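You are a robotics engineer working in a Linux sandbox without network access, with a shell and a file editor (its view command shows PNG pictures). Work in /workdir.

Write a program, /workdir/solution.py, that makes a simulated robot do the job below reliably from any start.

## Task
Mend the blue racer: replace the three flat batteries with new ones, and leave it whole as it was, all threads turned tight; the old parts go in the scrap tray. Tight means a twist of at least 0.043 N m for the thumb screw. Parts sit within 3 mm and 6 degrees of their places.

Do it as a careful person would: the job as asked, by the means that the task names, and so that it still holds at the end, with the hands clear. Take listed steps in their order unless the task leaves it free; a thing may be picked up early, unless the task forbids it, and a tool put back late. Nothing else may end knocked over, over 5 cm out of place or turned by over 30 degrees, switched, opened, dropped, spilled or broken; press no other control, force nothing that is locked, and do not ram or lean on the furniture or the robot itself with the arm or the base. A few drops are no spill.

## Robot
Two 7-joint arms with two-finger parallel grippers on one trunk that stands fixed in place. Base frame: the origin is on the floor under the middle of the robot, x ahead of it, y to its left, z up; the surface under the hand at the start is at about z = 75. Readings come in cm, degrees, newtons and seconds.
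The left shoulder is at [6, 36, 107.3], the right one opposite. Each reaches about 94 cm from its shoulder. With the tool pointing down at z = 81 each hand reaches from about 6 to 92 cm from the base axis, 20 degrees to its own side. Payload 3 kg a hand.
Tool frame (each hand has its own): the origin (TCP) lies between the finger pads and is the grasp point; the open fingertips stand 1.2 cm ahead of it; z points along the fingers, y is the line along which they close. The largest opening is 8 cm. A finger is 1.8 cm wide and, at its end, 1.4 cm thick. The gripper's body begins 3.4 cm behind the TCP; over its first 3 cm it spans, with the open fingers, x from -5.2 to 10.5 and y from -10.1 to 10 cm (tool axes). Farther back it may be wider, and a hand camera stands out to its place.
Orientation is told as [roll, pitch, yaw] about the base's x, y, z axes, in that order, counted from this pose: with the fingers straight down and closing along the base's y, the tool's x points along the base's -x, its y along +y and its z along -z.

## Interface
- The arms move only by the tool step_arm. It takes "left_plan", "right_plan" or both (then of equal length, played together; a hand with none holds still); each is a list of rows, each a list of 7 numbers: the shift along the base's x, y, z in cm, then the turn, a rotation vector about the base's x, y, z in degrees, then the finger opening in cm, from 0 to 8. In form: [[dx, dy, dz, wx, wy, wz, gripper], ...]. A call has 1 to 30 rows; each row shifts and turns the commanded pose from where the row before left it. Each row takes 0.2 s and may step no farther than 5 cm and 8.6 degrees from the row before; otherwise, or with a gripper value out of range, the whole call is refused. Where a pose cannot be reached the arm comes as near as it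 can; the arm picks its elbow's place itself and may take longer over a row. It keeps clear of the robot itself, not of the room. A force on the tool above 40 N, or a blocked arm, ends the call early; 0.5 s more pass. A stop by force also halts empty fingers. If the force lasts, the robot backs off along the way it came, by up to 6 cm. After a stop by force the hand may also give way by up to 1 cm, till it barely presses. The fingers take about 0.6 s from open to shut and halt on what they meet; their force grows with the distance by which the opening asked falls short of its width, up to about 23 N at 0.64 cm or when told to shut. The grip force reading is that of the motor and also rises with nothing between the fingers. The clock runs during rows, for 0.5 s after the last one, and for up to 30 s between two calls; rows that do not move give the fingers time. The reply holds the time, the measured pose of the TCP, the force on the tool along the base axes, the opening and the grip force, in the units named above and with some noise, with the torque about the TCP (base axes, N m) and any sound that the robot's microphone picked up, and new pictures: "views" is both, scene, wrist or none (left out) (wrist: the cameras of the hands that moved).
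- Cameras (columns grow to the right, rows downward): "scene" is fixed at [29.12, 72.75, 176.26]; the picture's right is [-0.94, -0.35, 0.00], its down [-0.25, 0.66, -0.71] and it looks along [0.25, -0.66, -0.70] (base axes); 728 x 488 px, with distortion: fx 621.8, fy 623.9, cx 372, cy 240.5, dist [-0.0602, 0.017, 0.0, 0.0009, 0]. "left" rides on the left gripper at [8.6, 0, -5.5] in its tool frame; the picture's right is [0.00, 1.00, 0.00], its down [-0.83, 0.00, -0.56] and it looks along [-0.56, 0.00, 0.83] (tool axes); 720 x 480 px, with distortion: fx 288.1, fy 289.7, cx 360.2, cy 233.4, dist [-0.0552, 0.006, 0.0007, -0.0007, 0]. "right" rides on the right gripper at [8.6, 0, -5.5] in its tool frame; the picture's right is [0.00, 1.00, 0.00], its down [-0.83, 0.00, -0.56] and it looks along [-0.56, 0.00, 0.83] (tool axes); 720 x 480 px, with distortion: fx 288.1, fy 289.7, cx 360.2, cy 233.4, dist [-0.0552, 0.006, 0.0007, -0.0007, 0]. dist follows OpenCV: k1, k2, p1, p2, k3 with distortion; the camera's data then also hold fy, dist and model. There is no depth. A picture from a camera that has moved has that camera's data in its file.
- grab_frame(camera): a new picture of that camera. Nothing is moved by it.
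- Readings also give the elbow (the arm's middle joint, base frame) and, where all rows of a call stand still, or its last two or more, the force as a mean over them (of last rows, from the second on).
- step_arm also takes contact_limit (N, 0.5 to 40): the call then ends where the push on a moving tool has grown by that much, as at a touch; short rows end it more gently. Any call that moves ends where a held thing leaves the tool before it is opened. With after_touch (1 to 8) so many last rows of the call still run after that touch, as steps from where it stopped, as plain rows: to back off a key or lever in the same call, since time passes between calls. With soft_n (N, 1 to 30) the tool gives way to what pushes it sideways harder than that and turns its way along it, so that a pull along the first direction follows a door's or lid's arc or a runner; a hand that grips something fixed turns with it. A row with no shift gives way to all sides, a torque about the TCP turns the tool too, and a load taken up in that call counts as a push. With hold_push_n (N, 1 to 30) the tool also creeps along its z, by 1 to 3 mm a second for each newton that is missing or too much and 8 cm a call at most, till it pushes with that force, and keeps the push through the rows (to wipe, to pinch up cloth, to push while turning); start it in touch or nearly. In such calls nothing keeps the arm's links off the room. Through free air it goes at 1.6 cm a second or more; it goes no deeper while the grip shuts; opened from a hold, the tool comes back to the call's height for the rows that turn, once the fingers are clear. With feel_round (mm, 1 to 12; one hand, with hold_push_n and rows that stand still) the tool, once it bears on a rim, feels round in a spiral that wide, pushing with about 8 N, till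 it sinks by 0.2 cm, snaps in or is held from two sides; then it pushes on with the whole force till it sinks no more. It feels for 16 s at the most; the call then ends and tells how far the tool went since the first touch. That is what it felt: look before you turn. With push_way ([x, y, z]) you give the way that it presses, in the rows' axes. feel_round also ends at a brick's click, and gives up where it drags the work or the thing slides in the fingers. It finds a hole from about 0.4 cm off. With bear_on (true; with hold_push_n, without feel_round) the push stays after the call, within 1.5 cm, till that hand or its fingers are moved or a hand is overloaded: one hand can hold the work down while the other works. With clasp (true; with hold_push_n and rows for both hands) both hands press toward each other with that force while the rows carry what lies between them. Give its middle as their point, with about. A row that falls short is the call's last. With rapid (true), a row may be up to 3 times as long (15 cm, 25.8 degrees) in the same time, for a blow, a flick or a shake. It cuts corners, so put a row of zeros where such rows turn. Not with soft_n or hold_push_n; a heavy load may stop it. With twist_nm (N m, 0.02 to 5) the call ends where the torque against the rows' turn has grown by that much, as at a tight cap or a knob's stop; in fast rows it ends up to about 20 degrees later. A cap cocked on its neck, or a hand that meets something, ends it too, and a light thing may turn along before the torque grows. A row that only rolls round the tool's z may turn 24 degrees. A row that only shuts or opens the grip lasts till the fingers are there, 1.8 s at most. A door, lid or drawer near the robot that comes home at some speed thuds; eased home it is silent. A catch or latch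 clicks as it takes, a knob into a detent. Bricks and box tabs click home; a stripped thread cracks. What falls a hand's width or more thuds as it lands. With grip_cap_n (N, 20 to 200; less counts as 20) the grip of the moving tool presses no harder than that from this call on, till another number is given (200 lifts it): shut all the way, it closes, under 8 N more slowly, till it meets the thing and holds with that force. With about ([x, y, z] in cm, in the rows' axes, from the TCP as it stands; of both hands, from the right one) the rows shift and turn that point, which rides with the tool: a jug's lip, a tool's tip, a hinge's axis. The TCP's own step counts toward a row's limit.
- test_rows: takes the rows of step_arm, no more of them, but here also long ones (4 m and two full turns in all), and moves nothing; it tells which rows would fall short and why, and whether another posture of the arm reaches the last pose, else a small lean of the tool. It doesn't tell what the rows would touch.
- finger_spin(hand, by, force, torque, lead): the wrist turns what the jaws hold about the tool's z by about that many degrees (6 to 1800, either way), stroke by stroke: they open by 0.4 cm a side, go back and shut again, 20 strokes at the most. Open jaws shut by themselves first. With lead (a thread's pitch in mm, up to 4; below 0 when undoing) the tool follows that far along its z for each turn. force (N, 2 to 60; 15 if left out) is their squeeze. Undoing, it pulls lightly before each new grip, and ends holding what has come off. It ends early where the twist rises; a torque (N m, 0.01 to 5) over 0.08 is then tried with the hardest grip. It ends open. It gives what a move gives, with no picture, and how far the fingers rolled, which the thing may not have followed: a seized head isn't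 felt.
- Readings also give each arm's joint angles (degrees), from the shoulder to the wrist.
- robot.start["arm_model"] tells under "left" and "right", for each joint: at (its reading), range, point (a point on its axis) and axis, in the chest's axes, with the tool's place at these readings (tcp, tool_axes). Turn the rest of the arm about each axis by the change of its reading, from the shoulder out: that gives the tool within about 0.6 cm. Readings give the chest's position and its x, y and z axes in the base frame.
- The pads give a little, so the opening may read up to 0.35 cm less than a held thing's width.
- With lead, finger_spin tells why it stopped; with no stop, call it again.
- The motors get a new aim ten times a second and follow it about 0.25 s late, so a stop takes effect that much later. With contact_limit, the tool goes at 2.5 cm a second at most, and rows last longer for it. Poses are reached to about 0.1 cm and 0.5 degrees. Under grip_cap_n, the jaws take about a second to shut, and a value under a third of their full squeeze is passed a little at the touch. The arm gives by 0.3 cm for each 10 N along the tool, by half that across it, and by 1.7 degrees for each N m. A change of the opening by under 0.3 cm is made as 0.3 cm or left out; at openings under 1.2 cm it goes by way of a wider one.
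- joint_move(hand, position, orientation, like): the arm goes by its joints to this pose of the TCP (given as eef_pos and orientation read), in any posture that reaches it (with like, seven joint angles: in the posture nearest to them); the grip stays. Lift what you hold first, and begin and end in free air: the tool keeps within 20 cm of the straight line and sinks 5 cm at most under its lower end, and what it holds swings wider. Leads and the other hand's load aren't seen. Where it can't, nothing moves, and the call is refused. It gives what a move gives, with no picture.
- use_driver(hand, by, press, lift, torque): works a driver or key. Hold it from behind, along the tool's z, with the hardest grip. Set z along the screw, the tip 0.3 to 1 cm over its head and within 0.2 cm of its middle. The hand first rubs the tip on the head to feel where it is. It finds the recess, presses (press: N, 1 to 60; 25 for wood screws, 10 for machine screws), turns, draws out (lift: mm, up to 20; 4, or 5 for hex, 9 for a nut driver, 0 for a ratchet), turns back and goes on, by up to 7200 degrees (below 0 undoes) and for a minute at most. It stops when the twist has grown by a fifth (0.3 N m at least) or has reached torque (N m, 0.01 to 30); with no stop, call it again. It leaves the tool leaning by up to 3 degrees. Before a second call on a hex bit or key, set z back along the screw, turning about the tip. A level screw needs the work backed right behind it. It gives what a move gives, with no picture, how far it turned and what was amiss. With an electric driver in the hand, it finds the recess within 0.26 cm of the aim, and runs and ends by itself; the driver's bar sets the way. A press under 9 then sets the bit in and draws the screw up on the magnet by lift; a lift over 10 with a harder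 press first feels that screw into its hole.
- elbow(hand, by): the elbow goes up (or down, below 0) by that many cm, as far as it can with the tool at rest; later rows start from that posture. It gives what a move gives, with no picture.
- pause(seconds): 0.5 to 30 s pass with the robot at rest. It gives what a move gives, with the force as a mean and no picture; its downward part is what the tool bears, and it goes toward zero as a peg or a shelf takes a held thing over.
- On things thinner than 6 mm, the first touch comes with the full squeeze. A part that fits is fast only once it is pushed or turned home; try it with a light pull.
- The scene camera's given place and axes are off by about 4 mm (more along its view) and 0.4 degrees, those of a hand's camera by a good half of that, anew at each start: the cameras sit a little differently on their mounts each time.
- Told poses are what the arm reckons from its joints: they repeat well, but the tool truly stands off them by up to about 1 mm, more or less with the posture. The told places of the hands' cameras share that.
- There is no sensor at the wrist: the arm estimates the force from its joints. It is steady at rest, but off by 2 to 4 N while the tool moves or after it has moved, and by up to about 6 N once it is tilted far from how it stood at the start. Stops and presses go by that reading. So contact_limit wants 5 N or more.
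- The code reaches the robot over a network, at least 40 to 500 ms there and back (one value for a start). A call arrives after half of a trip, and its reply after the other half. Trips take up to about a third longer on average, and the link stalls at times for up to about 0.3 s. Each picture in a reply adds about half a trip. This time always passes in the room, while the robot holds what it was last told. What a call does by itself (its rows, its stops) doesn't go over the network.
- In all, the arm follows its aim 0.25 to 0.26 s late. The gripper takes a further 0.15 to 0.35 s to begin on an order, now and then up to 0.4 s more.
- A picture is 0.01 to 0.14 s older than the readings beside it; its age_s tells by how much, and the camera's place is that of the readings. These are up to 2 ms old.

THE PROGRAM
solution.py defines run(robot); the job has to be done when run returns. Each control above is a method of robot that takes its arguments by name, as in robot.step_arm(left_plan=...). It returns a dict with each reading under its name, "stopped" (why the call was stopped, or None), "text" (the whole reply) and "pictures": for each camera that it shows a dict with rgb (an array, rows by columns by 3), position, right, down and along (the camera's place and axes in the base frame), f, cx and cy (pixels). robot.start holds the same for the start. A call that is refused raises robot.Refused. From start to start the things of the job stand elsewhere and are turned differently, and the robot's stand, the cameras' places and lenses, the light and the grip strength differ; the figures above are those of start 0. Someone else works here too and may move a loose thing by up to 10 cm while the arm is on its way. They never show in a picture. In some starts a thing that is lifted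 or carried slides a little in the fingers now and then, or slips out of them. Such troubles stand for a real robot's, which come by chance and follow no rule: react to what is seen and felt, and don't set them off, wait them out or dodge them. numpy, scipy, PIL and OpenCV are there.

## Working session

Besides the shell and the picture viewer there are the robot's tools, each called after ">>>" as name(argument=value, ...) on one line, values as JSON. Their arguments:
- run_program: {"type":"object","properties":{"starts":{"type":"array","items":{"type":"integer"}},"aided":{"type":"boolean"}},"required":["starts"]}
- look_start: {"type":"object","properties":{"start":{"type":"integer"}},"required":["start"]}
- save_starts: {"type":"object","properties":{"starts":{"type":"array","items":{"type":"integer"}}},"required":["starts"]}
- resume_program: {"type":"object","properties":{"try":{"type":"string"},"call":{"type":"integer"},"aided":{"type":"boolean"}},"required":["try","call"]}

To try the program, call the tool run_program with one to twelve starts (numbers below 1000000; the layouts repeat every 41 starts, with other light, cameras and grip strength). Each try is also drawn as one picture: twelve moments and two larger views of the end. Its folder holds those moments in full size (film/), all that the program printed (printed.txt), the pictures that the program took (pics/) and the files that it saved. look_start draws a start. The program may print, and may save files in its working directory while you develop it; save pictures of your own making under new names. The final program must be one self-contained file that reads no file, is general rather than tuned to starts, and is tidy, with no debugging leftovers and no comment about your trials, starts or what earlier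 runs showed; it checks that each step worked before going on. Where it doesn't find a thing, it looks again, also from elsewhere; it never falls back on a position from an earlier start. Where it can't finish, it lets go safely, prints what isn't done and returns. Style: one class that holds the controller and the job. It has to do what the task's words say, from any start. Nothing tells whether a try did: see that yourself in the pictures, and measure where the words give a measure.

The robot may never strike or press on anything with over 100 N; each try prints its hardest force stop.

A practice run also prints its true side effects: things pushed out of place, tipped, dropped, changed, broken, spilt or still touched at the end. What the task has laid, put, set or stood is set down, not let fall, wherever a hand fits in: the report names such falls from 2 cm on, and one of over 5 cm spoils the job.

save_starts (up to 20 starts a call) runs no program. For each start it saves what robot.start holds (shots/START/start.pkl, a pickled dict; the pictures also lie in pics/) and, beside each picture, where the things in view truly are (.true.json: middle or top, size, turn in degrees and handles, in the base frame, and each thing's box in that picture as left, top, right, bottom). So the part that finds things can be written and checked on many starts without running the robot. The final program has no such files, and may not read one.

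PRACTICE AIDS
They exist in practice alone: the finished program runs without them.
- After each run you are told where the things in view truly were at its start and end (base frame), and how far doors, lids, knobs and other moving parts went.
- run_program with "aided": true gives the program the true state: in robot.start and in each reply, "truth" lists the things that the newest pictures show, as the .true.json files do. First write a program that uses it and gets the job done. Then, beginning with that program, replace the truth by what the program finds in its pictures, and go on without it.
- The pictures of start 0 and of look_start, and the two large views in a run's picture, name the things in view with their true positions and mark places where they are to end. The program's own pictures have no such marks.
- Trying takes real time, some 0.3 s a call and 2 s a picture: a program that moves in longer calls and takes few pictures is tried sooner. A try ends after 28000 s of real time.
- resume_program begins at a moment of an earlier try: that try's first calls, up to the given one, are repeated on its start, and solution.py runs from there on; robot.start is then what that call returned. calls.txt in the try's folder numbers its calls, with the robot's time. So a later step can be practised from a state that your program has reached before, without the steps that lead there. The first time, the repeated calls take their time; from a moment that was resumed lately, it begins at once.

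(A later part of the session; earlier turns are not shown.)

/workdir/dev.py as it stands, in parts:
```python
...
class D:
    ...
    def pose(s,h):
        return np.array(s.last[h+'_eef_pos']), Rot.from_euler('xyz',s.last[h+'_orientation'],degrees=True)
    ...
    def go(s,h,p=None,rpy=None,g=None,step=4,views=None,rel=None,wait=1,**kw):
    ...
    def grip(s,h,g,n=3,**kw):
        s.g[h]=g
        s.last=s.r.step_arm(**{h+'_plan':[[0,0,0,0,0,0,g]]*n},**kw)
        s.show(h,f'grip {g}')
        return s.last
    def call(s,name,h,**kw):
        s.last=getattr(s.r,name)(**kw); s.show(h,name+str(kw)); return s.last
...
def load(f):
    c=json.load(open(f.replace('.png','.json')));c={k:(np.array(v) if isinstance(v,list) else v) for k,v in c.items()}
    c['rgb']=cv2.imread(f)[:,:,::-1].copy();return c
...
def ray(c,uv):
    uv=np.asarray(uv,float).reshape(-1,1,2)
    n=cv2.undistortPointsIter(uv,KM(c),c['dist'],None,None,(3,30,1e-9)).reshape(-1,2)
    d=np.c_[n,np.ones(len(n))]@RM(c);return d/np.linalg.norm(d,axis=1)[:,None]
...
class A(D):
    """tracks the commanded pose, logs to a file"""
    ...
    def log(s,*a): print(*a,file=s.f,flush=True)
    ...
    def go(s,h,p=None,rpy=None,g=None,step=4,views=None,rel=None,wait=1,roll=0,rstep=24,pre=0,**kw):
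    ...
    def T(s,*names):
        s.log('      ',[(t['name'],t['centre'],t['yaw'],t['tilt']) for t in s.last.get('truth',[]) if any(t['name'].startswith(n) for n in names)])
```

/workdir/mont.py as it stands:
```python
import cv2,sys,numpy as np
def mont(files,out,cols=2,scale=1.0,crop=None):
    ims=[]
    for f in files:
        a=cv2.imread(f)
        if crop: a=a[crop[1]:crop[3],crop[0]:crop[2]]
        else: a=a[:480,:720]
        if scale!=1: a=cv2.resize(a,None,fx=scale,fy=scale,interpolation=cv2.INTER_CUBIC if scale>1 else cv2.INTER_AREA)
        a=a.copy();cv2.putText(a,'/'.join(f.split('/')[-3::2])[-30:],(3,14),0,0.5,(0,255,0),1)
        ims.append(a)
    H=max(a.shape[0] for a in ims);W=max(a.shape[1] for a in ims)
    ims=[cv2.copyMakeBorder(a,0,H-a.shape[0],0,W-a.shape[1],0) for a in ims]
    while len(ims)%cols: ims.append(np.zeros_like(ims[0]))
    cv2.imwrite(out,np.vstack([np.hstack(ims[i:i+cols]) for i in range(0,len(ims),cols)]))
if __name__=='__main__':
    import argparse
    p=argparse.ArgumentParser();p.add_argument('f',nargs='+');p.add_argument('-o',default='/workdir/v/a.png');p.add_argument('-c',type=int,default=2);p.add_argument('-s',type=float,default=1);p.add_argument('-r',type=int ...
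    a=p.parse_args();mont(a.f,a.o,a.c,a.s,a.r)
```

View /workdir/v/b.png

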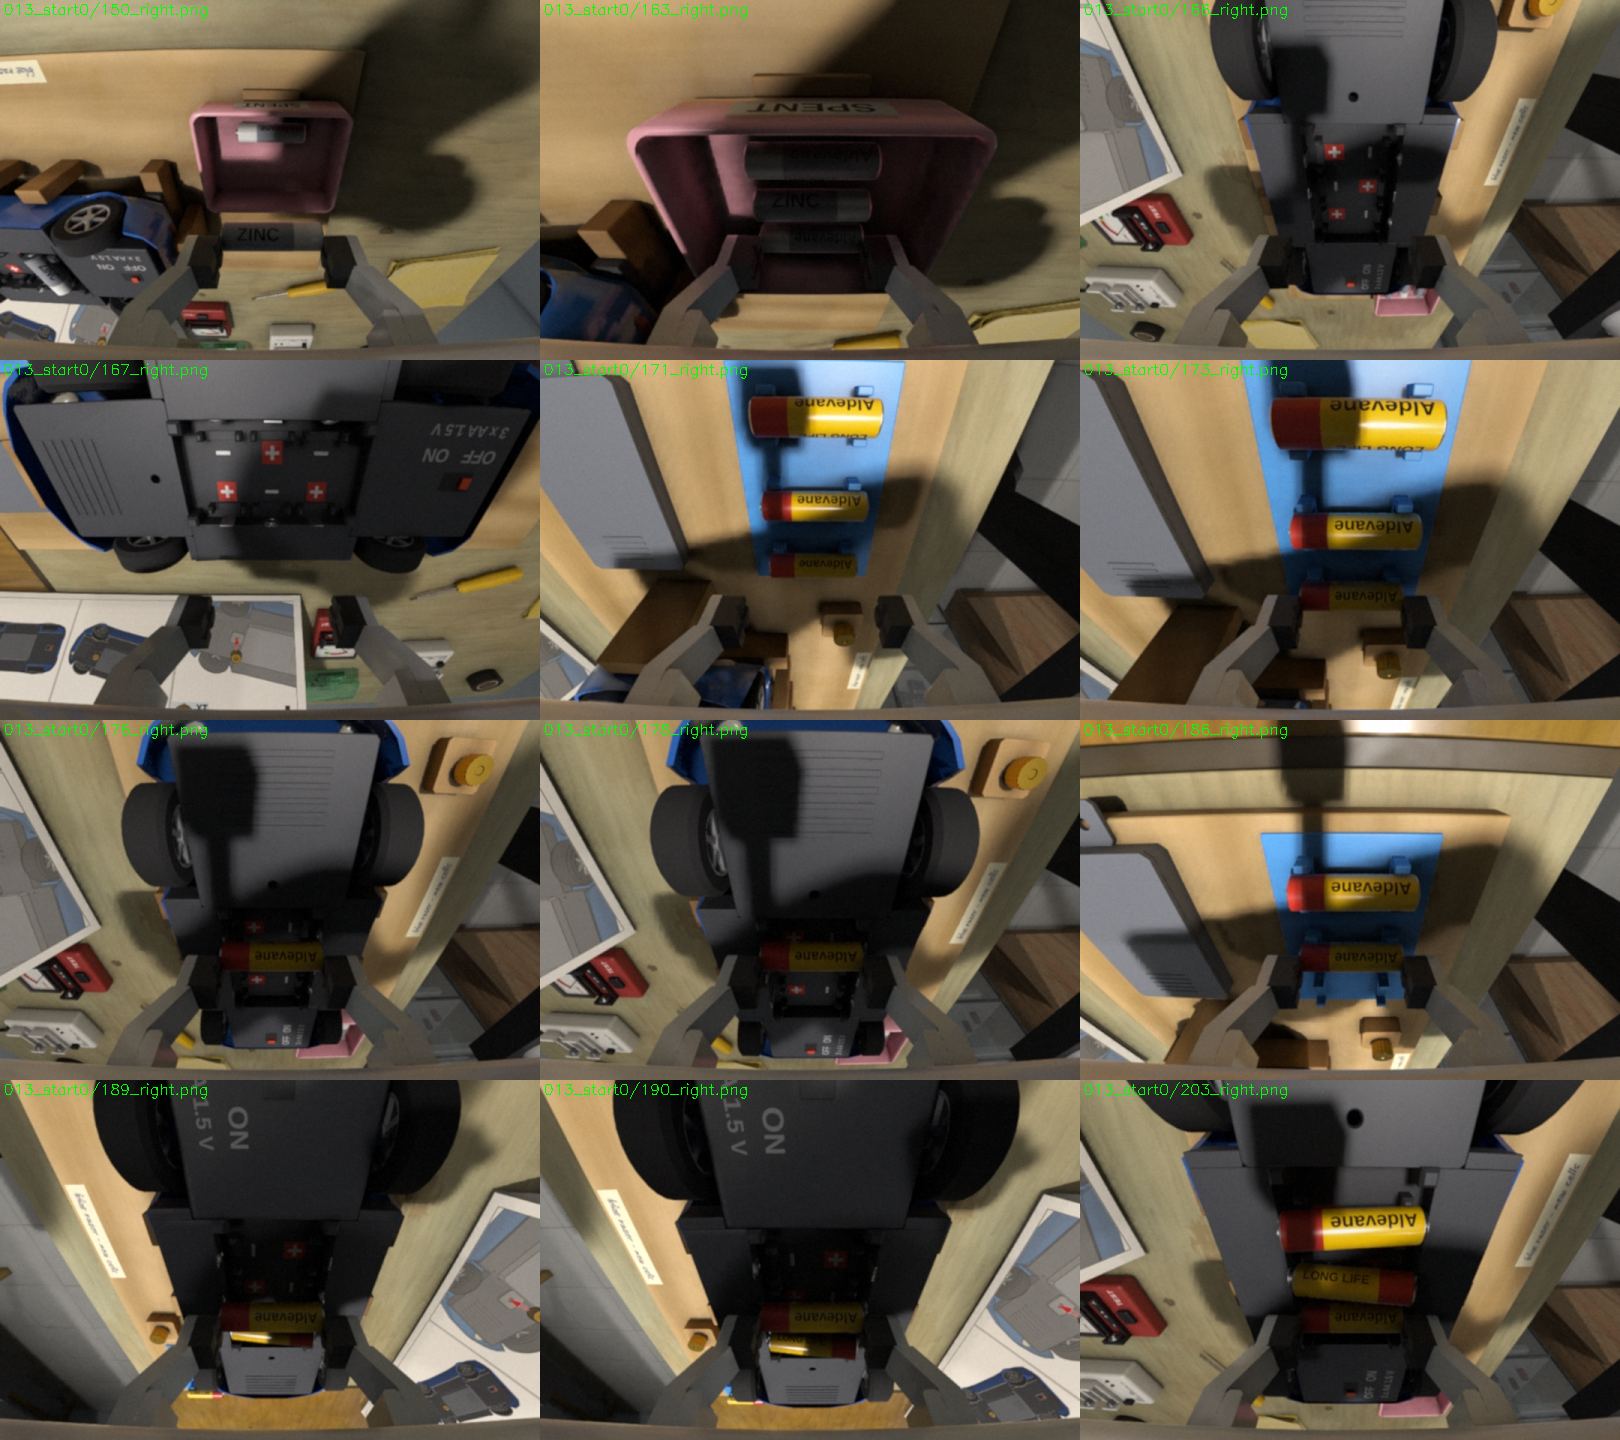

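```bash
cd /workdir; tail -1 runs/013_start0/calls.txt; cat > solution.py <<'E'
import sys; sys.path.insert(0,'/workdir')
from dev import *
def run(robot):
    d=A(robot);h='right';d.g[h]=6.2
    for y,dx in((-10.5,-0.1),(-8,0.1)):
        d.go(h,[73.27,y,87],(0,0,90),g=6.2)
        d.go(h,[73.27,y,84.75],step=0.2,contact_limit=5)
        d.grip(h,0,n=1);d.T('fresh','blue racer')
        d.go(h,rel=[0,0,0.8],step=0.3);d.T('fresh')
        d.go(h,rel=[dx,0,0],step=0.3)
        d.go(h,rel=[0,0,-1.4],step=0.1,contact_limit=5);d.T('fresh')
        d.grip(h,5.8,n=1)
        d.go(h,rel=[0,0,3],views='wrist');d.T('fresh')
    d.go(h,[75,-29,90],(0,0,90),g=8)
    d.go(h,[75,-29,77.85],step=1.5)
    d.grip(h,0,n=1)
    d.go(h,[75,-29,88],step=2)
    d.go(h,[73.28,-8,87],step=2,views='wrist');d.T('cell','blue racer')
    d.go(h,[73.28,-8,85.5],step=2,views='wrist');d.T('cell')
    d.go(h,[73.28,-8,84.2],step=0.1,contact_limit=5,views='wrist');d.T('cell')
    d.go(h,rel=[0,0,-0.8],step=0.05,contact_limit=15,views='wrist');d.T('cell')
    d.grip(h,8,n=1)
    d.go(h,rel=[0,0,3],views='wrist');d.T('cell')
E
```

```text
158 400.4 s step_arm
```

>>> resume_program(try="013_start0", call=158, aided=true)

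```text
start 0: the program ran to its end; ended at 459 s after 26 calls; force stops 0; side effects: none; picture: runs/014_start0/film.png
truly, at the start (base frame, cm): fresh battery middle [64.3, -24.7, 77.7], turned -90.0 degrees; fresh battery middle [64.3, -28.5, 77.7], turned -90.0 degrees; fresh battery middle [64.3, -32.3, 77.7], turned -90.0 degrees; cell cover middle [73.3, -8.9, 83.6], turned -90.0 degrees; thumb screw middle [73.3, -13.9, 83.5], turned -90.0 degrees; rally scrap top [65.5, 12.7, 76.8], turned -90.0 degrees; scrap tray middle [65.5, 12.7, 77.9], turned -90.0 degrees; blue racer middle [73.3, -8.2, 80.5], turned -90.0 degrees; battery job board middle [70.5, -8.0, 78.6], turned -90.0 degrees
truly, at the end (base frame, cm): fresh battery middle [73.3, -10.5, 83.0], turned -90.0 degrees; fresh battery middle [73.4, -7.9, 83.0], turned 90.0 degrees; fresh battery middle [73.4, -5.5, 83.0], turned -90.0 degrees; cell cover middle [73.3, -8.9, 83.6], turned -90.0 degrees; thumb screw middle [61.9, -18.4, 77.7], turned -44.0 degrees; flat battery middle [67.8, 12.7, 77.5], turned 180.0 degrees; flat battery middle [65.7, 12.8, 77.5], turned 0.0 degrees; flat battery middle [63.4, 12.7, 77.5], turned 180.0 degrees; rally scrap top [65.5, 12.7, 76.8], turned -90.0 degrees; blue racer middle [73.3, -8.1, 80.5], turned -90.0 degrees; battery job board middle [70.5, -8.0, 78.6], turned -90.0 degrees; scrap tray middle [65.5, 12.7, 77.9], turned -90.0 degrees; test button middle [95.0, 2.0, 77.0], slid to -0.0 (shut 0.0, open 0.3); tester spring middle [97.6, 4.5, 77.5], slid to -0.0 (shut 0.0, open 0.3); battery tester middle [99.0, 2.0, 76.5], turned -90.0 degrees; blue racer leaflet middle [100.4, -25.3, 88.3], turned -90.0 degrees
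truly, parts that move: test button slides from 0 (shut) to 3 (open) mm: -0 at the start, -0 to -0 on the way, -0 at the end; tester spring slides from 0 (shut) to 3 (open) mm: -0 at the start, -0 to -0 on the way, -0 at the end
```

```bash
cd /workdir; R=$(ls -d runs/* | tail -1); cat $R/log.txt | grep -E "stopped|^   |grip|84\.[12]"|sed 's/ battery//g' | sed "s/, ('blue racer leaflet.*//"| cut -c1-170
```

```text
c3 grip 0 -> [73.2, -10.49, 84.79] [-0.2, -0.2, 90.0] F [-0.3, 1.3, 0.5] Mz 0.02 w 4.93 18.7 
       [('fresh', [73.2, -10.5, 83.3], -91.0, 9), ('fresh', [73.2, -7.9, 83.3], 90.0, 7), ('fresh', [73.3, -5.5, 83.0], -90.0, 0), ('blue racer', [73.3, -8.1, 80.5], -90.
       [('fresh', [73.3, -10.5, 84.0], -91.0, 9), ('fresh', [73.2, -7.9, 83.3], 90.0, 7), ('fresh', [73.3, -5.5, 83.0], -90.0, 0)]
c6 go [ 73.17 -10.5   84.15]  g0 -> [73.19, -10.47, 84.64] [-0.2, -0.2, 90.1] F [1.2, 1.6, 2.1] Mz 0.03 w 4.95 19.0 stopped in row 13 (right hand): the force on the tool 
       [('fresh', [73.2, -10.5, 83.2], -91.0, 7), ('fresh', [73.2, -7.9, 83.3], 90.0, 7), ('fresh', [73.3, -5.5, 83.0], -90.0, 0)]
c7 grip 5.8 -> [73.18, -10.47, 84.64] [-0.2, -0.2, 90.0] F [0.3, 1.6, 1.6] Mz 0.03 w 5.85 0.1 
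       [('fresh', [73.2, -10.5, 83.0], -90.0, 0), ('fresh', [73.2, -7.9, 83.3], 90.0, 7), ('fresh', [73.3, -5.5, 83.0], -90.0, 0)]
c11 grip 0 -> [73.24, -8.03, 84.74] [0.0, -0.2, 90.1] F [-1.3, 0.0, 0.7] Mz 0.0 w 4.95 18.3 
       [('fresh', [73.2, -10.5, 83.0], -90.0, 0), ('fresh', [73.2, -8.0, 83.3], 90.0, 3), ('fresh', [73.3, -5.5, 83.0], -90.0, 0), ('blue racer', [73.3, -8.1, 80.5], -90.
       [('fresh', [73.2, -10.5, 83.0], -90.0, 0), ('fresh', [73.2, -7.9, 84.1], 90.0, 3), ('fresh', [73.3, -5.5, 83.0], -90.0, 0)]
c14 go [73.37 -8.   84.15]  g0 -> [73.29, -8.03, 84.57] [0.0, -0.2, 90.1] F [-1.8, 1.0, 1.7] Mz 0.1 w 4.95 18.2 stopped in row 12 (right hand): the force on the tool chan
       [('fresh', [73.2, -10.5, 83.0], -90.0, 0), ('fresh', [73.3, -7.9, 83.1], 90.0, 3), ('fresh', [73.3, -5.5, 83.0], -90.0, 0)]
c15 grip 5.8 -> [73.29, -8.03, 84.57] [0.0, -0.2, 90.1] F [-1.8, 0.9, 1.5] Mz 0.11 w 5.85 0.1 
       [('fresh', [73.2, -10.5, 83.0], -90.0, 0), ('fresh', [73.3, -7.9, 83.0], 90.0, 0), ('fresh', [73.3, -5.5, 83.0], -90.0, 0)]
c19 grip 0 -> [75.01, -28.97, 77.86] [-0.1, 0.3, 90.1] F [-0.5, 0.9, -0.2] Mz 0.03 w 5.87 18.2 
       [('cell cover', [73.3, -8.9, 86.0], -90.0, 0), ('blue racer', [73.3, -8.1, 80.5], -90.0, 0)
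       [('cell cover', [73.3, -8.9, 84.6], -90.0, 0)]
c23 go [73.28 -8.   84.2 ]  g0 -> [73.31, -7.98, 84.72] [0.0, 0.3, 90.1] F [0.4, 1.2, -0.5] Mz 0.09 w 5.87 17.5 stopped in row 12 (right hand): the force on the tool chan
       [('cell cover', [73.3, -8.9, 83.8], -90.0, 0)]
       ['heard: snap']
       [('cell cover', [73.3, -8.9, 83.6], -90.0, 0)]
c25 grip 8 -> [73.32, -7.94, 84.58] [-0.1, 0.3, 90.1] F [-0.8, 0.4, -0.2] Mz 0.17 w 7.96 0.0 
       [('cell cover', [73.3, -8.9, 83.6], -90.0, 0)]
```

```bash
cd /workdir; tail -1 runs/014_start0/calls.txt; cat > solution.py <<'E'
import sys; sys.path.insert(0,'/workdir')
from dev import *
def S(d):
    x=d.r.grab_frame(camera='right')
    d.log('     ',[(t['centre'],t['yaw'],t['tilt'],t['foot_top_z']) for t in x['truth'] if 'thumb' in t['name']])
def run(robot):
    d=A(robot);h='right';d.g[h]=8
    d.go(h,[61.9,-18.43,88],(0,0,0),g=3)
    d.go(h,[61.9,-18.43,79.35],step=1.5)
    d.grip(h,0,n=1)
    d.go(h,[61.9,-18.43,89],step=1)
    d.go(h,[73.3,-13.9,88],(0,0,90),step=2)
    d.go(h,[73.3,-13.9,86.5],views='wrist');S(d)
    d.go(h,[73.3,-13.9,85.3],step=0.08,contact_limit=5,views='wrist');S(d)
    d.go(h,roll=180);S(d)
    for i in range(12):
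        r=d.call('finger_spin',h,hand=h,by=360,force=10,lead=0.5,torque=0.06);S(d)
        d.c[h]=d.pose(h);d.g[h]=r['right_width']
        p=d.c[h][0].copy();p[2]=85.52
        d.go(h,p)
        if r['stopped']: break
E
```

```text
184 459.0 s step_arm
```

>>> resume_program(try="014_start0", call=184, aided=true)

```text
start 0: the program ran to its end; ended at 682 s after 32 calls; force stops 0; side effects: none; picture: runs/015_start0/film.png
truly, at the start (base frame, cm): fresh battery middle [64.3, -24.7, 77.7], turned -90.0 degrees; fresh battery middle [64.3, -28.5, 77.7], turned -90.0 degrees; fresh battery middle [64.3, -32.3, 77.7], turned -90.0 degrees; cell cover middle [73.3, -8.9, 83.6], turned -90.0 degrees; thumb screw middle [73.3, -13.9, 83.5], turned -90.0 degrees; rally scrap top [65.5, 12.7, 76.8], turned -90.0 degrees; scrap tray middle [65.5, 12.7, 77.9], turned -90.0 degrees; blue racer middle [73.3, -8.2, 80.5], turned -90.0 degrees; battery job board middle [70.5, -8.0, 78.6], turned -90.0 degrees
truly, at the end (base frame, cm): fresh battery middle [73.3, -8.0, 83.0], turned 90.0 degrees; fresh battery middle [73.3, -5.5, 83.0], turned -90.0 degrees; cell cover middle [73.3, -8.9, 83.6], turned -90.0 degrees; thumb screw middle [73.3, -13.9, 83.5], turned 50.0 degrees; flat battery middle [67.8, 12.8, 77.5], turned 180.0 degrees; flat battery middle [65.6, 12.9, 77.5], turned 0.0 degrees; flat battery middle [63.4, 12.7, 77.5], turned 180.0 degrees; rally scrap top [65.5, 12.8, 76.8], turned -90.0 degrees; blue racer middle [73.3, -8.1, 80.5], turned -90.0 degrees; battery job board middle [70.4, -7.9, 78.6], turned -90.0 degrees; test button middle [95.0, 2.0, 77.0], slid to -0.0 (shut 0.0, open 0.3); blue racer leaflet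 middle [100.4, -25.3, 88.3], turned -90.0 degrees; scrap tray middle [65.5, 12.8, 77.9], turned -90.0 degrees; tester spring middle [97.6, 4.5, 77.5], slid to -0.0 (shut 0.0, open 0.3); battery tester middle [99.0, 2.0, 76.5], turned -90.0 degrees; screwdriver middle [89.2, 16.3, 75.8], turned -70.0 degrees
truly, parts that move: test button slides from 0 (shut) to 3 (open) mm: -0 at the start, -0 to -0 on the way, -0 at the end; tester spring slides from 0 (shut) to 3 (open) mm: -0 at the start, -0 to -0 on the way, -0 at the end; tester needle turns from 0 (shut) to 85 (open) degrees: 0 at the start, 0 to 0 on the way, 0 at the end
```

```bash
cd /workdir; R=$(ls -d runs/* | tail -1); cat $R/log.txt | grep -v 85.52 | sed "s/{'hand.*}//" | cut -c1-200
```

```text
c1 go [ 61.9  -18.43  88.  ] (0, 0, 0) g3 -> [61.82, -18.41, 88.07] [0.2, -0.2, -0.4] F [-0.7, 1.3, -1.4] Mz 0.06 w 3.15 0.0 
c2 go [ 61.9  -18.43  79.35]  g3 -> [61.85, -18.39, 79.39] [0.2, -0.1, -0.3] F [-2.0, 1.7, -0.3] Mz 0.07 w 3.15 0.0 
c3 grip 0 -> [61.85, -18.42, 79.41] [0.1, -0.2, -0.3] F [-2.0, 1.5, -0.4] Mz 0.07 w 1.5 20.7 
c4 go [ 61.9  -18.43  89.  ]  g0 -> [61.84, -18.46, 89.04] [0.2, -0.2, -0.3] F [0.8, 0.1, -1.5] Mz 0.0 w 1.48 20.1 
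c5 go [ 73.3 -13.9  88. ] (0, 0, 90) g0 -> [73.23, -13.89, 88.04] [0.3, -0.3, 89.8] F [-1.5, 1.5, -0.4] Mz 0.07 w 1.48 19.7 
c6 go [ 73.3 -13.9  86.5]  g0 -> [73.24, -13.92, 86.49] [0.3, -0.3, 89.9] F [-1.1, 1.7, -0.3] Mz -0.06 w 1.5 20.5 
      [([73.3, -13.8, 84.8], 45.0, 2, [83.8, 85.9])]
c8 go [ 73.3 -13.9  85.3]  g0 -> [73.3, -13.95, 85.58] [0.3, -0.3, 89.9] F [-1.7, 0.5, -0.1] Mz -0.01 w 1.48 19.2 stopped in row 16 (right hand): the force on the tool change
      [([73.3, -13.9, 83.9], 45.0, 0, [82.9, 84.9])]
c10 go [ 73.3  -13.95  85.58] 180 g0 -> [73.26, -13.85, 85.64] [-0.2, 0.6, -100.5] F [1.8, 3.7, 1.8] Mz -0.01 w 1.5 20.3 
       ['right hand out of reach, approached as far as the arm can: row 8 (row 8: joint 7 at its end (1 is at the shoulder); short by 0.0 cm and 10.0 degrees)']
      [([73.3, -13.9, 83.9], 47.0, 0, [82.9, 84.9])]
       ['fingers rolled: 360.0', 'strokes: 3']
      [([73.2, -13.8, 83.8], 47.0, 0, [82.9, 84.8])]
c15 finger_spin -> [73.18, -13.9, 85.44] [-0.5, 0.3, -100.9] F [-2.3, 1.5, -2.1] Mz 0.03 w 2.5 0.0 
       ['fingers rolled: 360.0', 'strokes: 3']
      [([73.2, -13.8, 83.8], 45.0, 0, [82.8, 84.7])]
c18 finger_spin -> [73.23, -13.89, 85.41] [-0.6, 0.5, -99.8] F [-0.2, 1.8, 0.1] Mz 0.05 w 2.48 0.1 
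       ['fingers rolled: 360.0', 'strokes: 5']
      [([73.2, -13.8, 83.7], 43.0, 0, [82.7, 84.7])]
c21 finger_spin -> [73.27, -13.88, 85.5] [-0.3, 0.3, -100.1] F [0.3, 1.9, -0.5] Mz -0.01 w 2.48 0.0 
       ['fingers rolled: 360.0', 'strokes: 3']
      [([73.3, -13.9, 83.6], 39.0, 0, [82.6, 84.6])]
c24 finger_spin -> [73.23, -13.93, 85.46] [-0.4, 0.6, -100.2] F [0.3, 1.3, -1.1] Mz 0.05 w 2.48 0.1 
       ['fingers rolled: 360.0', 'strokes: 3']
      [([73.2, -13.9, 83.6], 36.0, 0, [82.6, 84.5])]
c27 finger_spin -> [73.23, -13.87, 85.53] [-0.1, 0.6, -100.5] F [-0.2, 1.1, -0.5] Mz 0.04 w 2.48 0.1 
       ['fingers rolled: 360.0', 'strokes: 3']
      [([73.2, -13.9, 83.5], 52.0, 0, [82.5, 84.5])]
c30 finger_spin -> [73.22, -13.9, 85.58] [0.8, -0.3, -3.4] F [-0.6, 1.1, -0.2] Mz -0.02 w 2.48 0.0 the twist at the wrist rose to the torque asked for
       ['fingers rolled: 78.0', 'strokes: 4', 'stopped: the twist at the wrist rose to the torque asked for']
      [([73.3, -13.9, 83.5], 50.0, 0, [82.5, 84.5])]
```

```bash
cd /workdir; grep -n spin runs/015_start0/calls.txt; cat > solution.py <<'E'
import sys; sys.path.insert(0,'/workdir')
from dev import *
def S(d):
    x=d.r.grab_frame(camera='right')
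    return [(t['yaw']) for t in x['truth'] if 'thumb' in t['name']]
def run(robot):
    d=A(robot);h='right';d.g[h]=2.5
    d.go(h,[73.25,-13.9,85.48],(0,0,-90));d.go(h,rpy=(0,0,0));d.go(h,rpy=(0,0,90))
    for g,cap in((1.4,20),(1.25,20),(1.1,20),(0,20),(0,200)):
        d.go(h,roll=10,g=2.5,wait=3)
        m0=d.last[h+'_moment'][2]
        d.grip(h,g,n=1,grip_cap_n=cap);d.grip(h,g,n=4)
        out=[m0,d.last[h+'_moment'][2],d.last[h+'_grip_force']]
        for i in range(3):
            d.go(h,roll=8,wait=2);out.append((d.last[h+'_moment'][2],S(d)))
        d.grip(h,2.5,n=1);d.grip(h,2.5,n=4);out.append((d.last[h+'_moment'][2],S(d)))
        d.log('RES',g,cap,out)
    for f,t in((20,0.06),(20,0.08),(20,0.1),(20,0.13),(20,0.16),(20,0.2),(20,0.3)):
        r=d.call('finger_spin',h,hand=h,by=90,force=f,lead=0.5,torque=t);d.log('RES',f,t,S(d),r['text'].split('\n')[-4:])
        d.c[h]=d.pose(h);d.g[h]=r['right_width']
        d.go(h,[73.25,-13.9,85.48])
E
```

```text
196:196 502.9 s finger_spin
199:199 524.4 s finger_spin
202:202 561.3 s finger_spin
205:205 590.0 s finger_spin
208:208 619.3 s finger_spin
211:211 647.4 s finger_spin
214:214 679.6 s finger_spin
```

>>> resume_program(try="015_start0", call=213, aided=true)

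```text
start 0: the program ran to its end; ended at 830 s after 84 calls; force stops 0; side effects: none; picture: runs/016_start0/film.png
truly, at the start (base frame, cm): fresh battery middle [64.3, -24.7, 77.7], turned -90.0 degrees; fresh battery middle [64.3, -28.5, 77.7], turned -90.0 degrees; fresh battery middle [64.3, -32.3, 77.7], turned -90.0 degrees; cell cover middle [73.3, -8.9, 83.6], turned -90.0 degrees; thumb screw middle [73.3, -13.9, 83.5], turned -90.0 degrees; rally scrap top [65.5, 12.7, 76.8], turned -90.0 degrees; scrap tray middle [65.5, 12.7, 77.9], turned -90.0 degrees; blue racer middle [73.3, -8.2, 80.5], turned -90.0 degrees; battery job board middle [70.5, -8.0, 78.6], turned -90.0 degrees
truly, at the end (base frame, cm): cell cover middle [73.2, -8.9, 83.6], turned -91.0 degrees; thumb screw middle [73.1, -13.9, 83.5], turned 44.0 degrees; flat battery middle [67.8, 12.8, 77.5], turned 180.0 degrees; flat battery middle [65.6, 12.9, 77.5], turned 0.0 degrees; flat battery middle [63.4, 12.7, 77.5], turned 180.0 degrees; rally scrap top [65.5, 12.8, 76.8], turned -90.0 degrees; blue racer middle [73.2, -8.1, 80.5], turned -91.0 degrees; battery job board middle [70.4, -7.9, 78.6], turned -90.0 degrees; test button middle [95.0, 2.0, 77.0], slid to -0.0 (shut 0.0, open 0.3); blue racer leaflet middle [100.4, -25.3, 88.3], turned -90.0 degrees; scrap tray middle [65.5, 12.8, 77.9], turned -90.0 degrees; battery tester middle [99.0, 2.0, 76.5], turned -90.0 degrees; screwdriver middle [89.2, 16.3, 75.8], turned -70.0 degrees; rechargeable battery middle [113.0, 3.4, 75.9], turned -84.0 degrees
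truly, parts that move: test button slides from 0 (shut) to 3 (open) mm: -0 at the start, -0 to -0 on the way, -0 at the end; tester spring slides from 0 (shut) to 3 (open) mm: -0 at the start, -0 to -0 on the way, -0 at the end; charger switch slides from 0 (shut) to 14 (open) mm: 0 at the start, 0 to 0 on the way, 0 at the end
```

```bash
cd /workdir; R=$(ls -d runs/* | tail -1); cat $R/log.txt | grep -E "RES|heard" | cut -c1-250
```

```text
RES 1.4 20 [0.05, 0.0, 4.5, (-0.01, [52.0]), (0.15, [52.0]), (0.08, [52.0]), (0.06, [52.0])]
RES 1.25 20 [0.01, -0.01, 8.9, (0.16, [52.0]), (-0.05, [52.0]), (0.1, [52.0]), (0.11, [52.0])]
RES 1.1 20 [0.07, 0.06, 15.2, (0.13, [52.0]), (0.03, [52.0]), (0.03, [57.0]), (0.06, [57.0])]
RES 0 20 [0.11, 0.1, 20.2, (0.01, [65.0]), (0.05, [74.0]), (0.02, [82.0]), (0.04, [82.0])]
RES 0 200 [0.04, 0.04, 23.5, (-0.05, [84.0]), (0.04, [90.0]), (0.02, [94.0]), (0.05, [94.0])]
RES 20 0.06 [53.0] ['chest axes: [[1.0, 0.0, 0.0], [0.0, 1.0, 0.0], [0.0, 0.0, 1.0]]', 'fingers rolled: 39.0', 'strokes: 2', 'stopped: the twist at the wrist rose to the torque asked for']
RES 20 0.08 [44.0] ['chest axes: [[1.0, 0.0, 0.0], [0.0, 1.0, 0.0], [0.0, 0.0, 1.0]]', 'fingers rolled: 2.0', 'strokes: 2', 'stopped: the twist at the wrist rose to the torque asked for']
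RES 20 0.1 [44.0] ['chest position: [0.02, -0.01, 107.3]', 'chest axes: [[1.0, 0.0, 0.0], [0.0, 1.0, 0.0], [0.0, 0.0, 1.0]]', 'fingers rolled: 90.0', 'strokes: 2']
RES 20 0.13 [45.0] ['chest position: [0.02, -0.01, 107.3]', 'chest axes: [[1.0, 0.0, 0.0], [0.0, 1.0, 0.0], [0.0, 0.0, 1.0]]', 'fingers rolled: 90.0', 'strokes: 2']
RES 20 0.16 [44.0] ['chest position: [0.02, -0.01, 107.3]', 'chest axes: [[1.0, 0.0, 0.0], [0.0, 1.0, 0.0], [0.0, 0.0, 1.0]]', 'fingers rolled: 90.0', 'strokes: 2']
RES 20 0.2 [44.0] ['chest position: [0.02, -0.01, 107.3]', 'chest axes: [[1.0, 0.0, 0.0], [0.0, 1.0, 0.0], [0.0, 0.0, 1.0]]', 'fingers rolled: 90.0', 'strokes: 2']
RES 20 0.3 [44.0] ['chest position: [0.02, -0.01, 107.3]', 'chest axes: [[1.0, 0.0, 0.0], [0.0, 1.0, 0.0], [0.0, 0.0, 1.0]]', 'fingers rolled: 90.0', 'strokes: 2']
```

```bash
cd /workdir; cat > solution.py <<'E'
import sys,time; sys.path.insert(0,'/workdir')
from dev import *
def run(robot):
    d=A(robot)
    d.go('right',[50,-12,115],(0,0,0),g=5)
    d.go('left',[50,25,113],(0,0,0))
    d.go('left',[50,14,112],(0,-56,-90),views='wrist')
    d.go('right',rpy=(0,0,90),views='wrist');robot.grab_frame(camera='left')
    d.go('left',[50,25,113],(0,0,0))
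    d.go('right',[50,-35,110],(0,0,0))
    h='left'
    d.go(h,[74,3,90],(0,0,0))
    for x in (77,78,78.3,78.6,79,79.5):
        r=robot.test_rows(left_plan=[[x-d.c[h][0][0],1.1-d.c[h][0][1],86.5-d.c[h][0][2],0,0,0,8]]);d.log(r['text'][:200],{k:v for k,v in r.items() if k not in('text','truth','pictures')})
        d.go(h,[x,1.1,86.5],(0,0,0),step=1,wait=2);d.log('     ',d.last['left_joint angles'],d.last["left joints allow a turn about the tool's z of"] if "left joints allow a turn about the tool's z of" in d.last else '')
        d.c[h]=d.pose(h)
E
```

```text
(no output)
```

>>> run_program(starts=[26], aided=true)

```text
start 26: the program ran to its end; ended at 32 s after 20 calls; force stops 0; side effects: none; picture: runs/017_start26/film.png
truly, at the start (base frame, cm): fresh battery middle [69.3, -9.7, 77.7], turned -90.0 degrees; fresh battery middle [69.3, -13.5, 77.7], turned -90.0 degrees; fresh battery middle [69.3, -17.3, 77.7], turned -90.0 degrees; cell cover middle [78.3, 6.1, 83.6], turned -90.0 degrees; thumb screw middle [78.3, 1.1, 83.5], turned -90.0 degrees; rally scrap top [70.5, 27.7, 76.8], turned -90.0 degrees; scrap tray middle [70.5, 27.7, 77.9], turned -90.0 degrees
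truly, at the end (base frame, cm): fresh battery middle [69.3, -9.7, 77.7], turned -90.0 degrees; fresh battery middle [69.3, -13.5, 77.7], turned -90.0 degrees; fresh battery middle [69.3, -17.3, 77.7], turned -90.0 degrees; cell cover middle [78.3, 6.1, 83.6], turned -90.0 degrees; thumb screw middle [78.3, 1.1, 83.5], turned -90.0 degrees; rally scrap top [70.5, 27.7, 76.8], turned -90.0 degrees; blue racer middle [78.3, 6.8, 80.5], turned -90.0 degrees; battery job board middle [75.5, 7.0, 78.6], turned -90.0 degrees; blue racer leaflet middle [100.6, -16.2, 88.3], turned -92.0 degrees; test button middle [100.0, 17.0, 77.0], slid to -0.0 (shut 0.0, open 0.3); scrap tray middle [70.5, 27.7, 77.9], turned -90.0 degrees; battery tester middle [104.0, 17.0, 76.5], turned -90.0 degrees; screwdriver middle [94.2, 31.3, 75.8], turned -70.0 degrees; rechargeable battery middle [118.0, 18.4, 75.9], turned -84.0 degrees
truly, parts that move: test button slides from 0 (shut) to 3 (open) mm: -0 at the start, -0 to -0 on the way, -0 at the end
```

```bash
cd /workdir; R=$(ls -d runs/* | tail -1); cat $R/log.txt | tail -n +9 | cut -c1-220;  python3 mont.py $(ls $R/pics/*left.png | tail -2) -c 2 -s 2 -r 160 60 560 400 -o v/b.png; ls $R/pics/*left.png
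```

```text
c10 go [77.   1.1 86.5] (0, 0, 0) g8 -> [76.96, 1.11, 86.5] [0.0, 0.0, 0.0] F [-0.4, 0.5, -0.1] Mz 0.01 w 8.0 0.0 
      [20.9, 62.4, 10.2, 51.4, -9.9, 66.9, 29.7] [250.0, -100.0]
every row is in reach {'stopped': None, 'every row is in reach': ''}
c12 go [78.   1.1 86.5] (0, 0, 0) g8 -> [78.04, 1.05, 86.49] [0.0, 0.0, 0.0] F [-1.0, 0.2, -0.5] Mz 0.07 w 8.0 0.0 
      [21.6, 67.1, 10.0, 42.6, -9.7, 70.9, 28.8] [240.0, -90.0]
every row is in reach {'stopped': None, 'every row is in reach': ''}
c14 go [78.3  1.1 86.5] (0, 0, 0) g8 -> [78.2, 1.17, 86.51] [0.0, 0.0, 0.0] F [-0.2, -1.1, -0.1] Mz 0.06 w 8.0 0.0 
      [21.6, 67.9, 9.9, 41.2, -9.7, 71.5, 28.5] [240.0, -90.0]
every row is in reach {'stopped': None, 'every row is in reach': ''}
c16 go [78.6  1.1 86.5] (0, 0, 0) g8 -> [78.67, 1.12, 86.44] [0.0, 0.0, 0.0] F [-1.0, -0.5, 0.7] Mz 0.05 w 8.0 0.1 
      [22.3, 72.0, 9.7, 33.5, -9.6, 74.9, 27.9] [240.0, -90.0]
every row is in reach {'stopped': None, 'every row is in reach': ''}
c18 go [79.   1.1 86.5] (0, 0, 0) g8 -> [78.84, 1.2, 86.56] [0.0, 0.0, 0.0] F [-0.3, 0.2, 0.6] Mz 0.06 w 8.0 0.1 
      [23.2, 76.4, 9.2, 25.2, -9.1, 78.6, 27.2] [0.0, 0.0]
left hand would fall short: row 1 (row 1: the arm is stretched; short by 0.9 cm and 0.0 degrees; no clear posture reaches the last pose from here; it does with the tool turned by [0.0, -30.0, 0.0] deg {'stopped': None, '
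c20 go [79.5  1.1 86.5] (0, 0, 0) g8 -> [78.84, 1.2, 86.57] [0.0, 0.0, 0.0] F [-0.3, 0.3, 0.5] Mz 0.05 w 8.0 0.0 
       ['left hand out of reach, approached as far as the arm can: row 1 (row 1: the arm is stretched; short by 0.9 cm and 0.0 degrees)']
      [23.2, 76.4, 9.2, 25.2, -9.1, 78.6, 27.2] [240.0, -90.0]
runs/017_start26/pics/000_left.png
runs/017_start26/pics/003_left.png
runs/017_start26/pics/006_left.png
```

View /workdir/v/b.png

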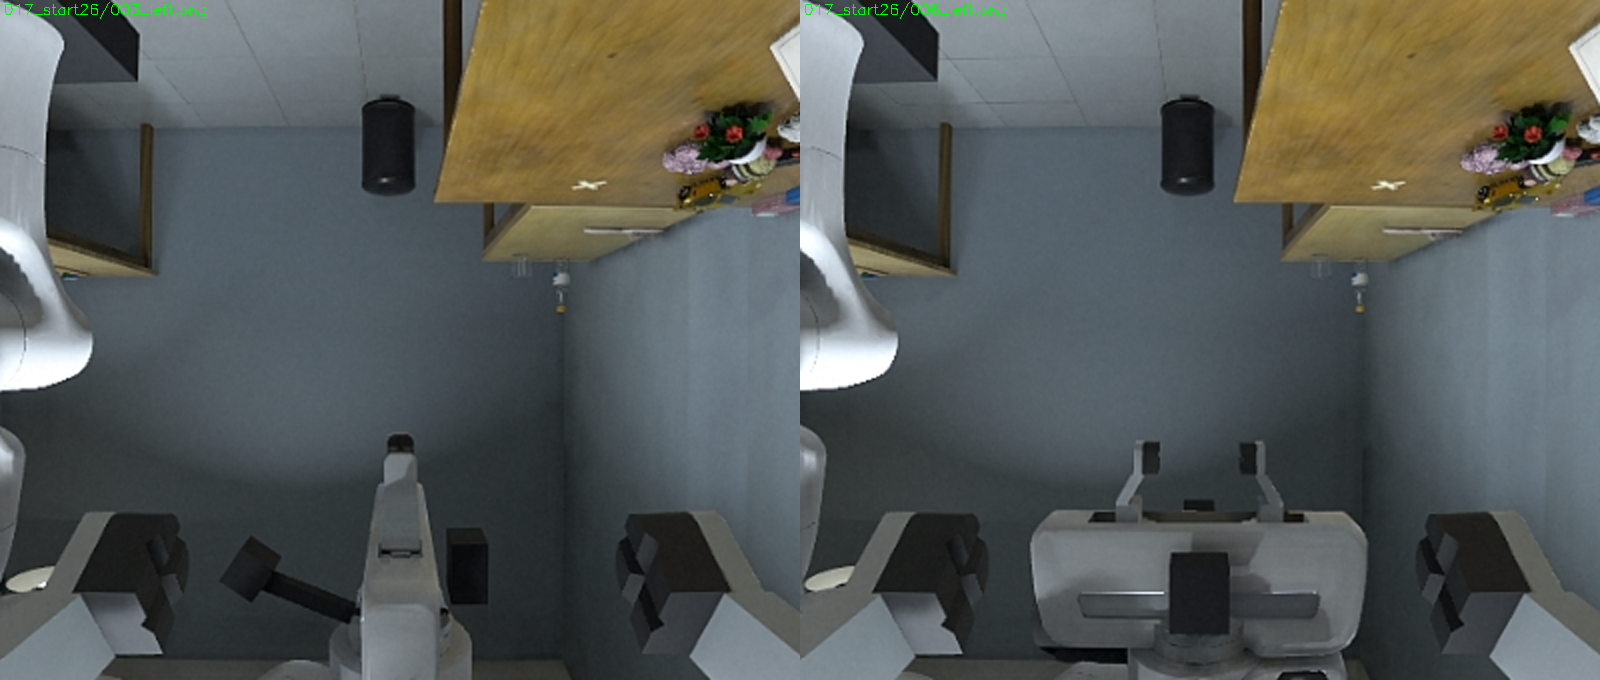

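```bash
cd /workdir; python3 - <<'E'
from dev import *
c=load('runs/017_start26/pics/003_left.png');c2=load('runs/017_start26/pics/006_left.png')
print(c['position'])
def on(c,uv,y,off=0):
    d=ray(c,[(uv[0]-off)/2+160,uv[1]/2+60])[0];p=c['position']+d*(y-c['position'][1])/d[1];return np.round([p[0]-50,p[2]-115],2)
for n,uv,y in (('box',(447,530),-10.4),('box',(488,530),-10.4),('box',(488,604),-10.4),('cam',(250,537),-10.6),('cam',(220,577),-10.6),('cam',(281,560),-10.6),('cam',(250,603),-10.6),('tip',(387,436),-9),('tip',(413,436),-9),('palm',(378,487),-2.5),('palm',(420,487),-2.5),('palm',(363,600),-2.5),('palm',(440,600),-2.5)): print(n,on(c,uv,y))
for n,uv,y in (('box',(1170,553),-6.8),('box',(1229,553),-6.8),('box',(1229,632),-6.8),('cam',(1184,500),-20),('cam',(1214,500),-20),('tip',(1136,441),-11),('tip',(1160,443),-11),('knee',(1133,473),-11),('base',(1116,505),-11),('palm',(1055,511),-10.5),('palm',(1030,540),-10)): print(n,on(c2,uv,y,800))
E
```

```text
[ 49.94  23.33 107.95]
box [2.81 3.95]
box [5.24 3.95]
box [5.28 8.39]
cam [-8.89  4.47]
cam [-10.72   6.9 ]
cam [-7.04  5.83]
cam [-8.93  8.46]
tip [-0.71 -1.82]
tip [ 0.75 -1.82]
palm [-0.98 -0.58]
palm [ 0.91 -0.58]
palm [-1.66  4.58]
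palm [1.84 4.58]
box [-1.52  4.  ]
box [1.6 4. ]
box [1.62 8.25]
cam [-1.1   4.78]
cam [1.17 4.78]
tip [-3.76 -1.2 ]
tip [-2.32 -1.08]
knee [-3.94  0.72]
base [-4.96  2.64]
palm [-8.51  2.88]
palm [-9.87  4.46]
```

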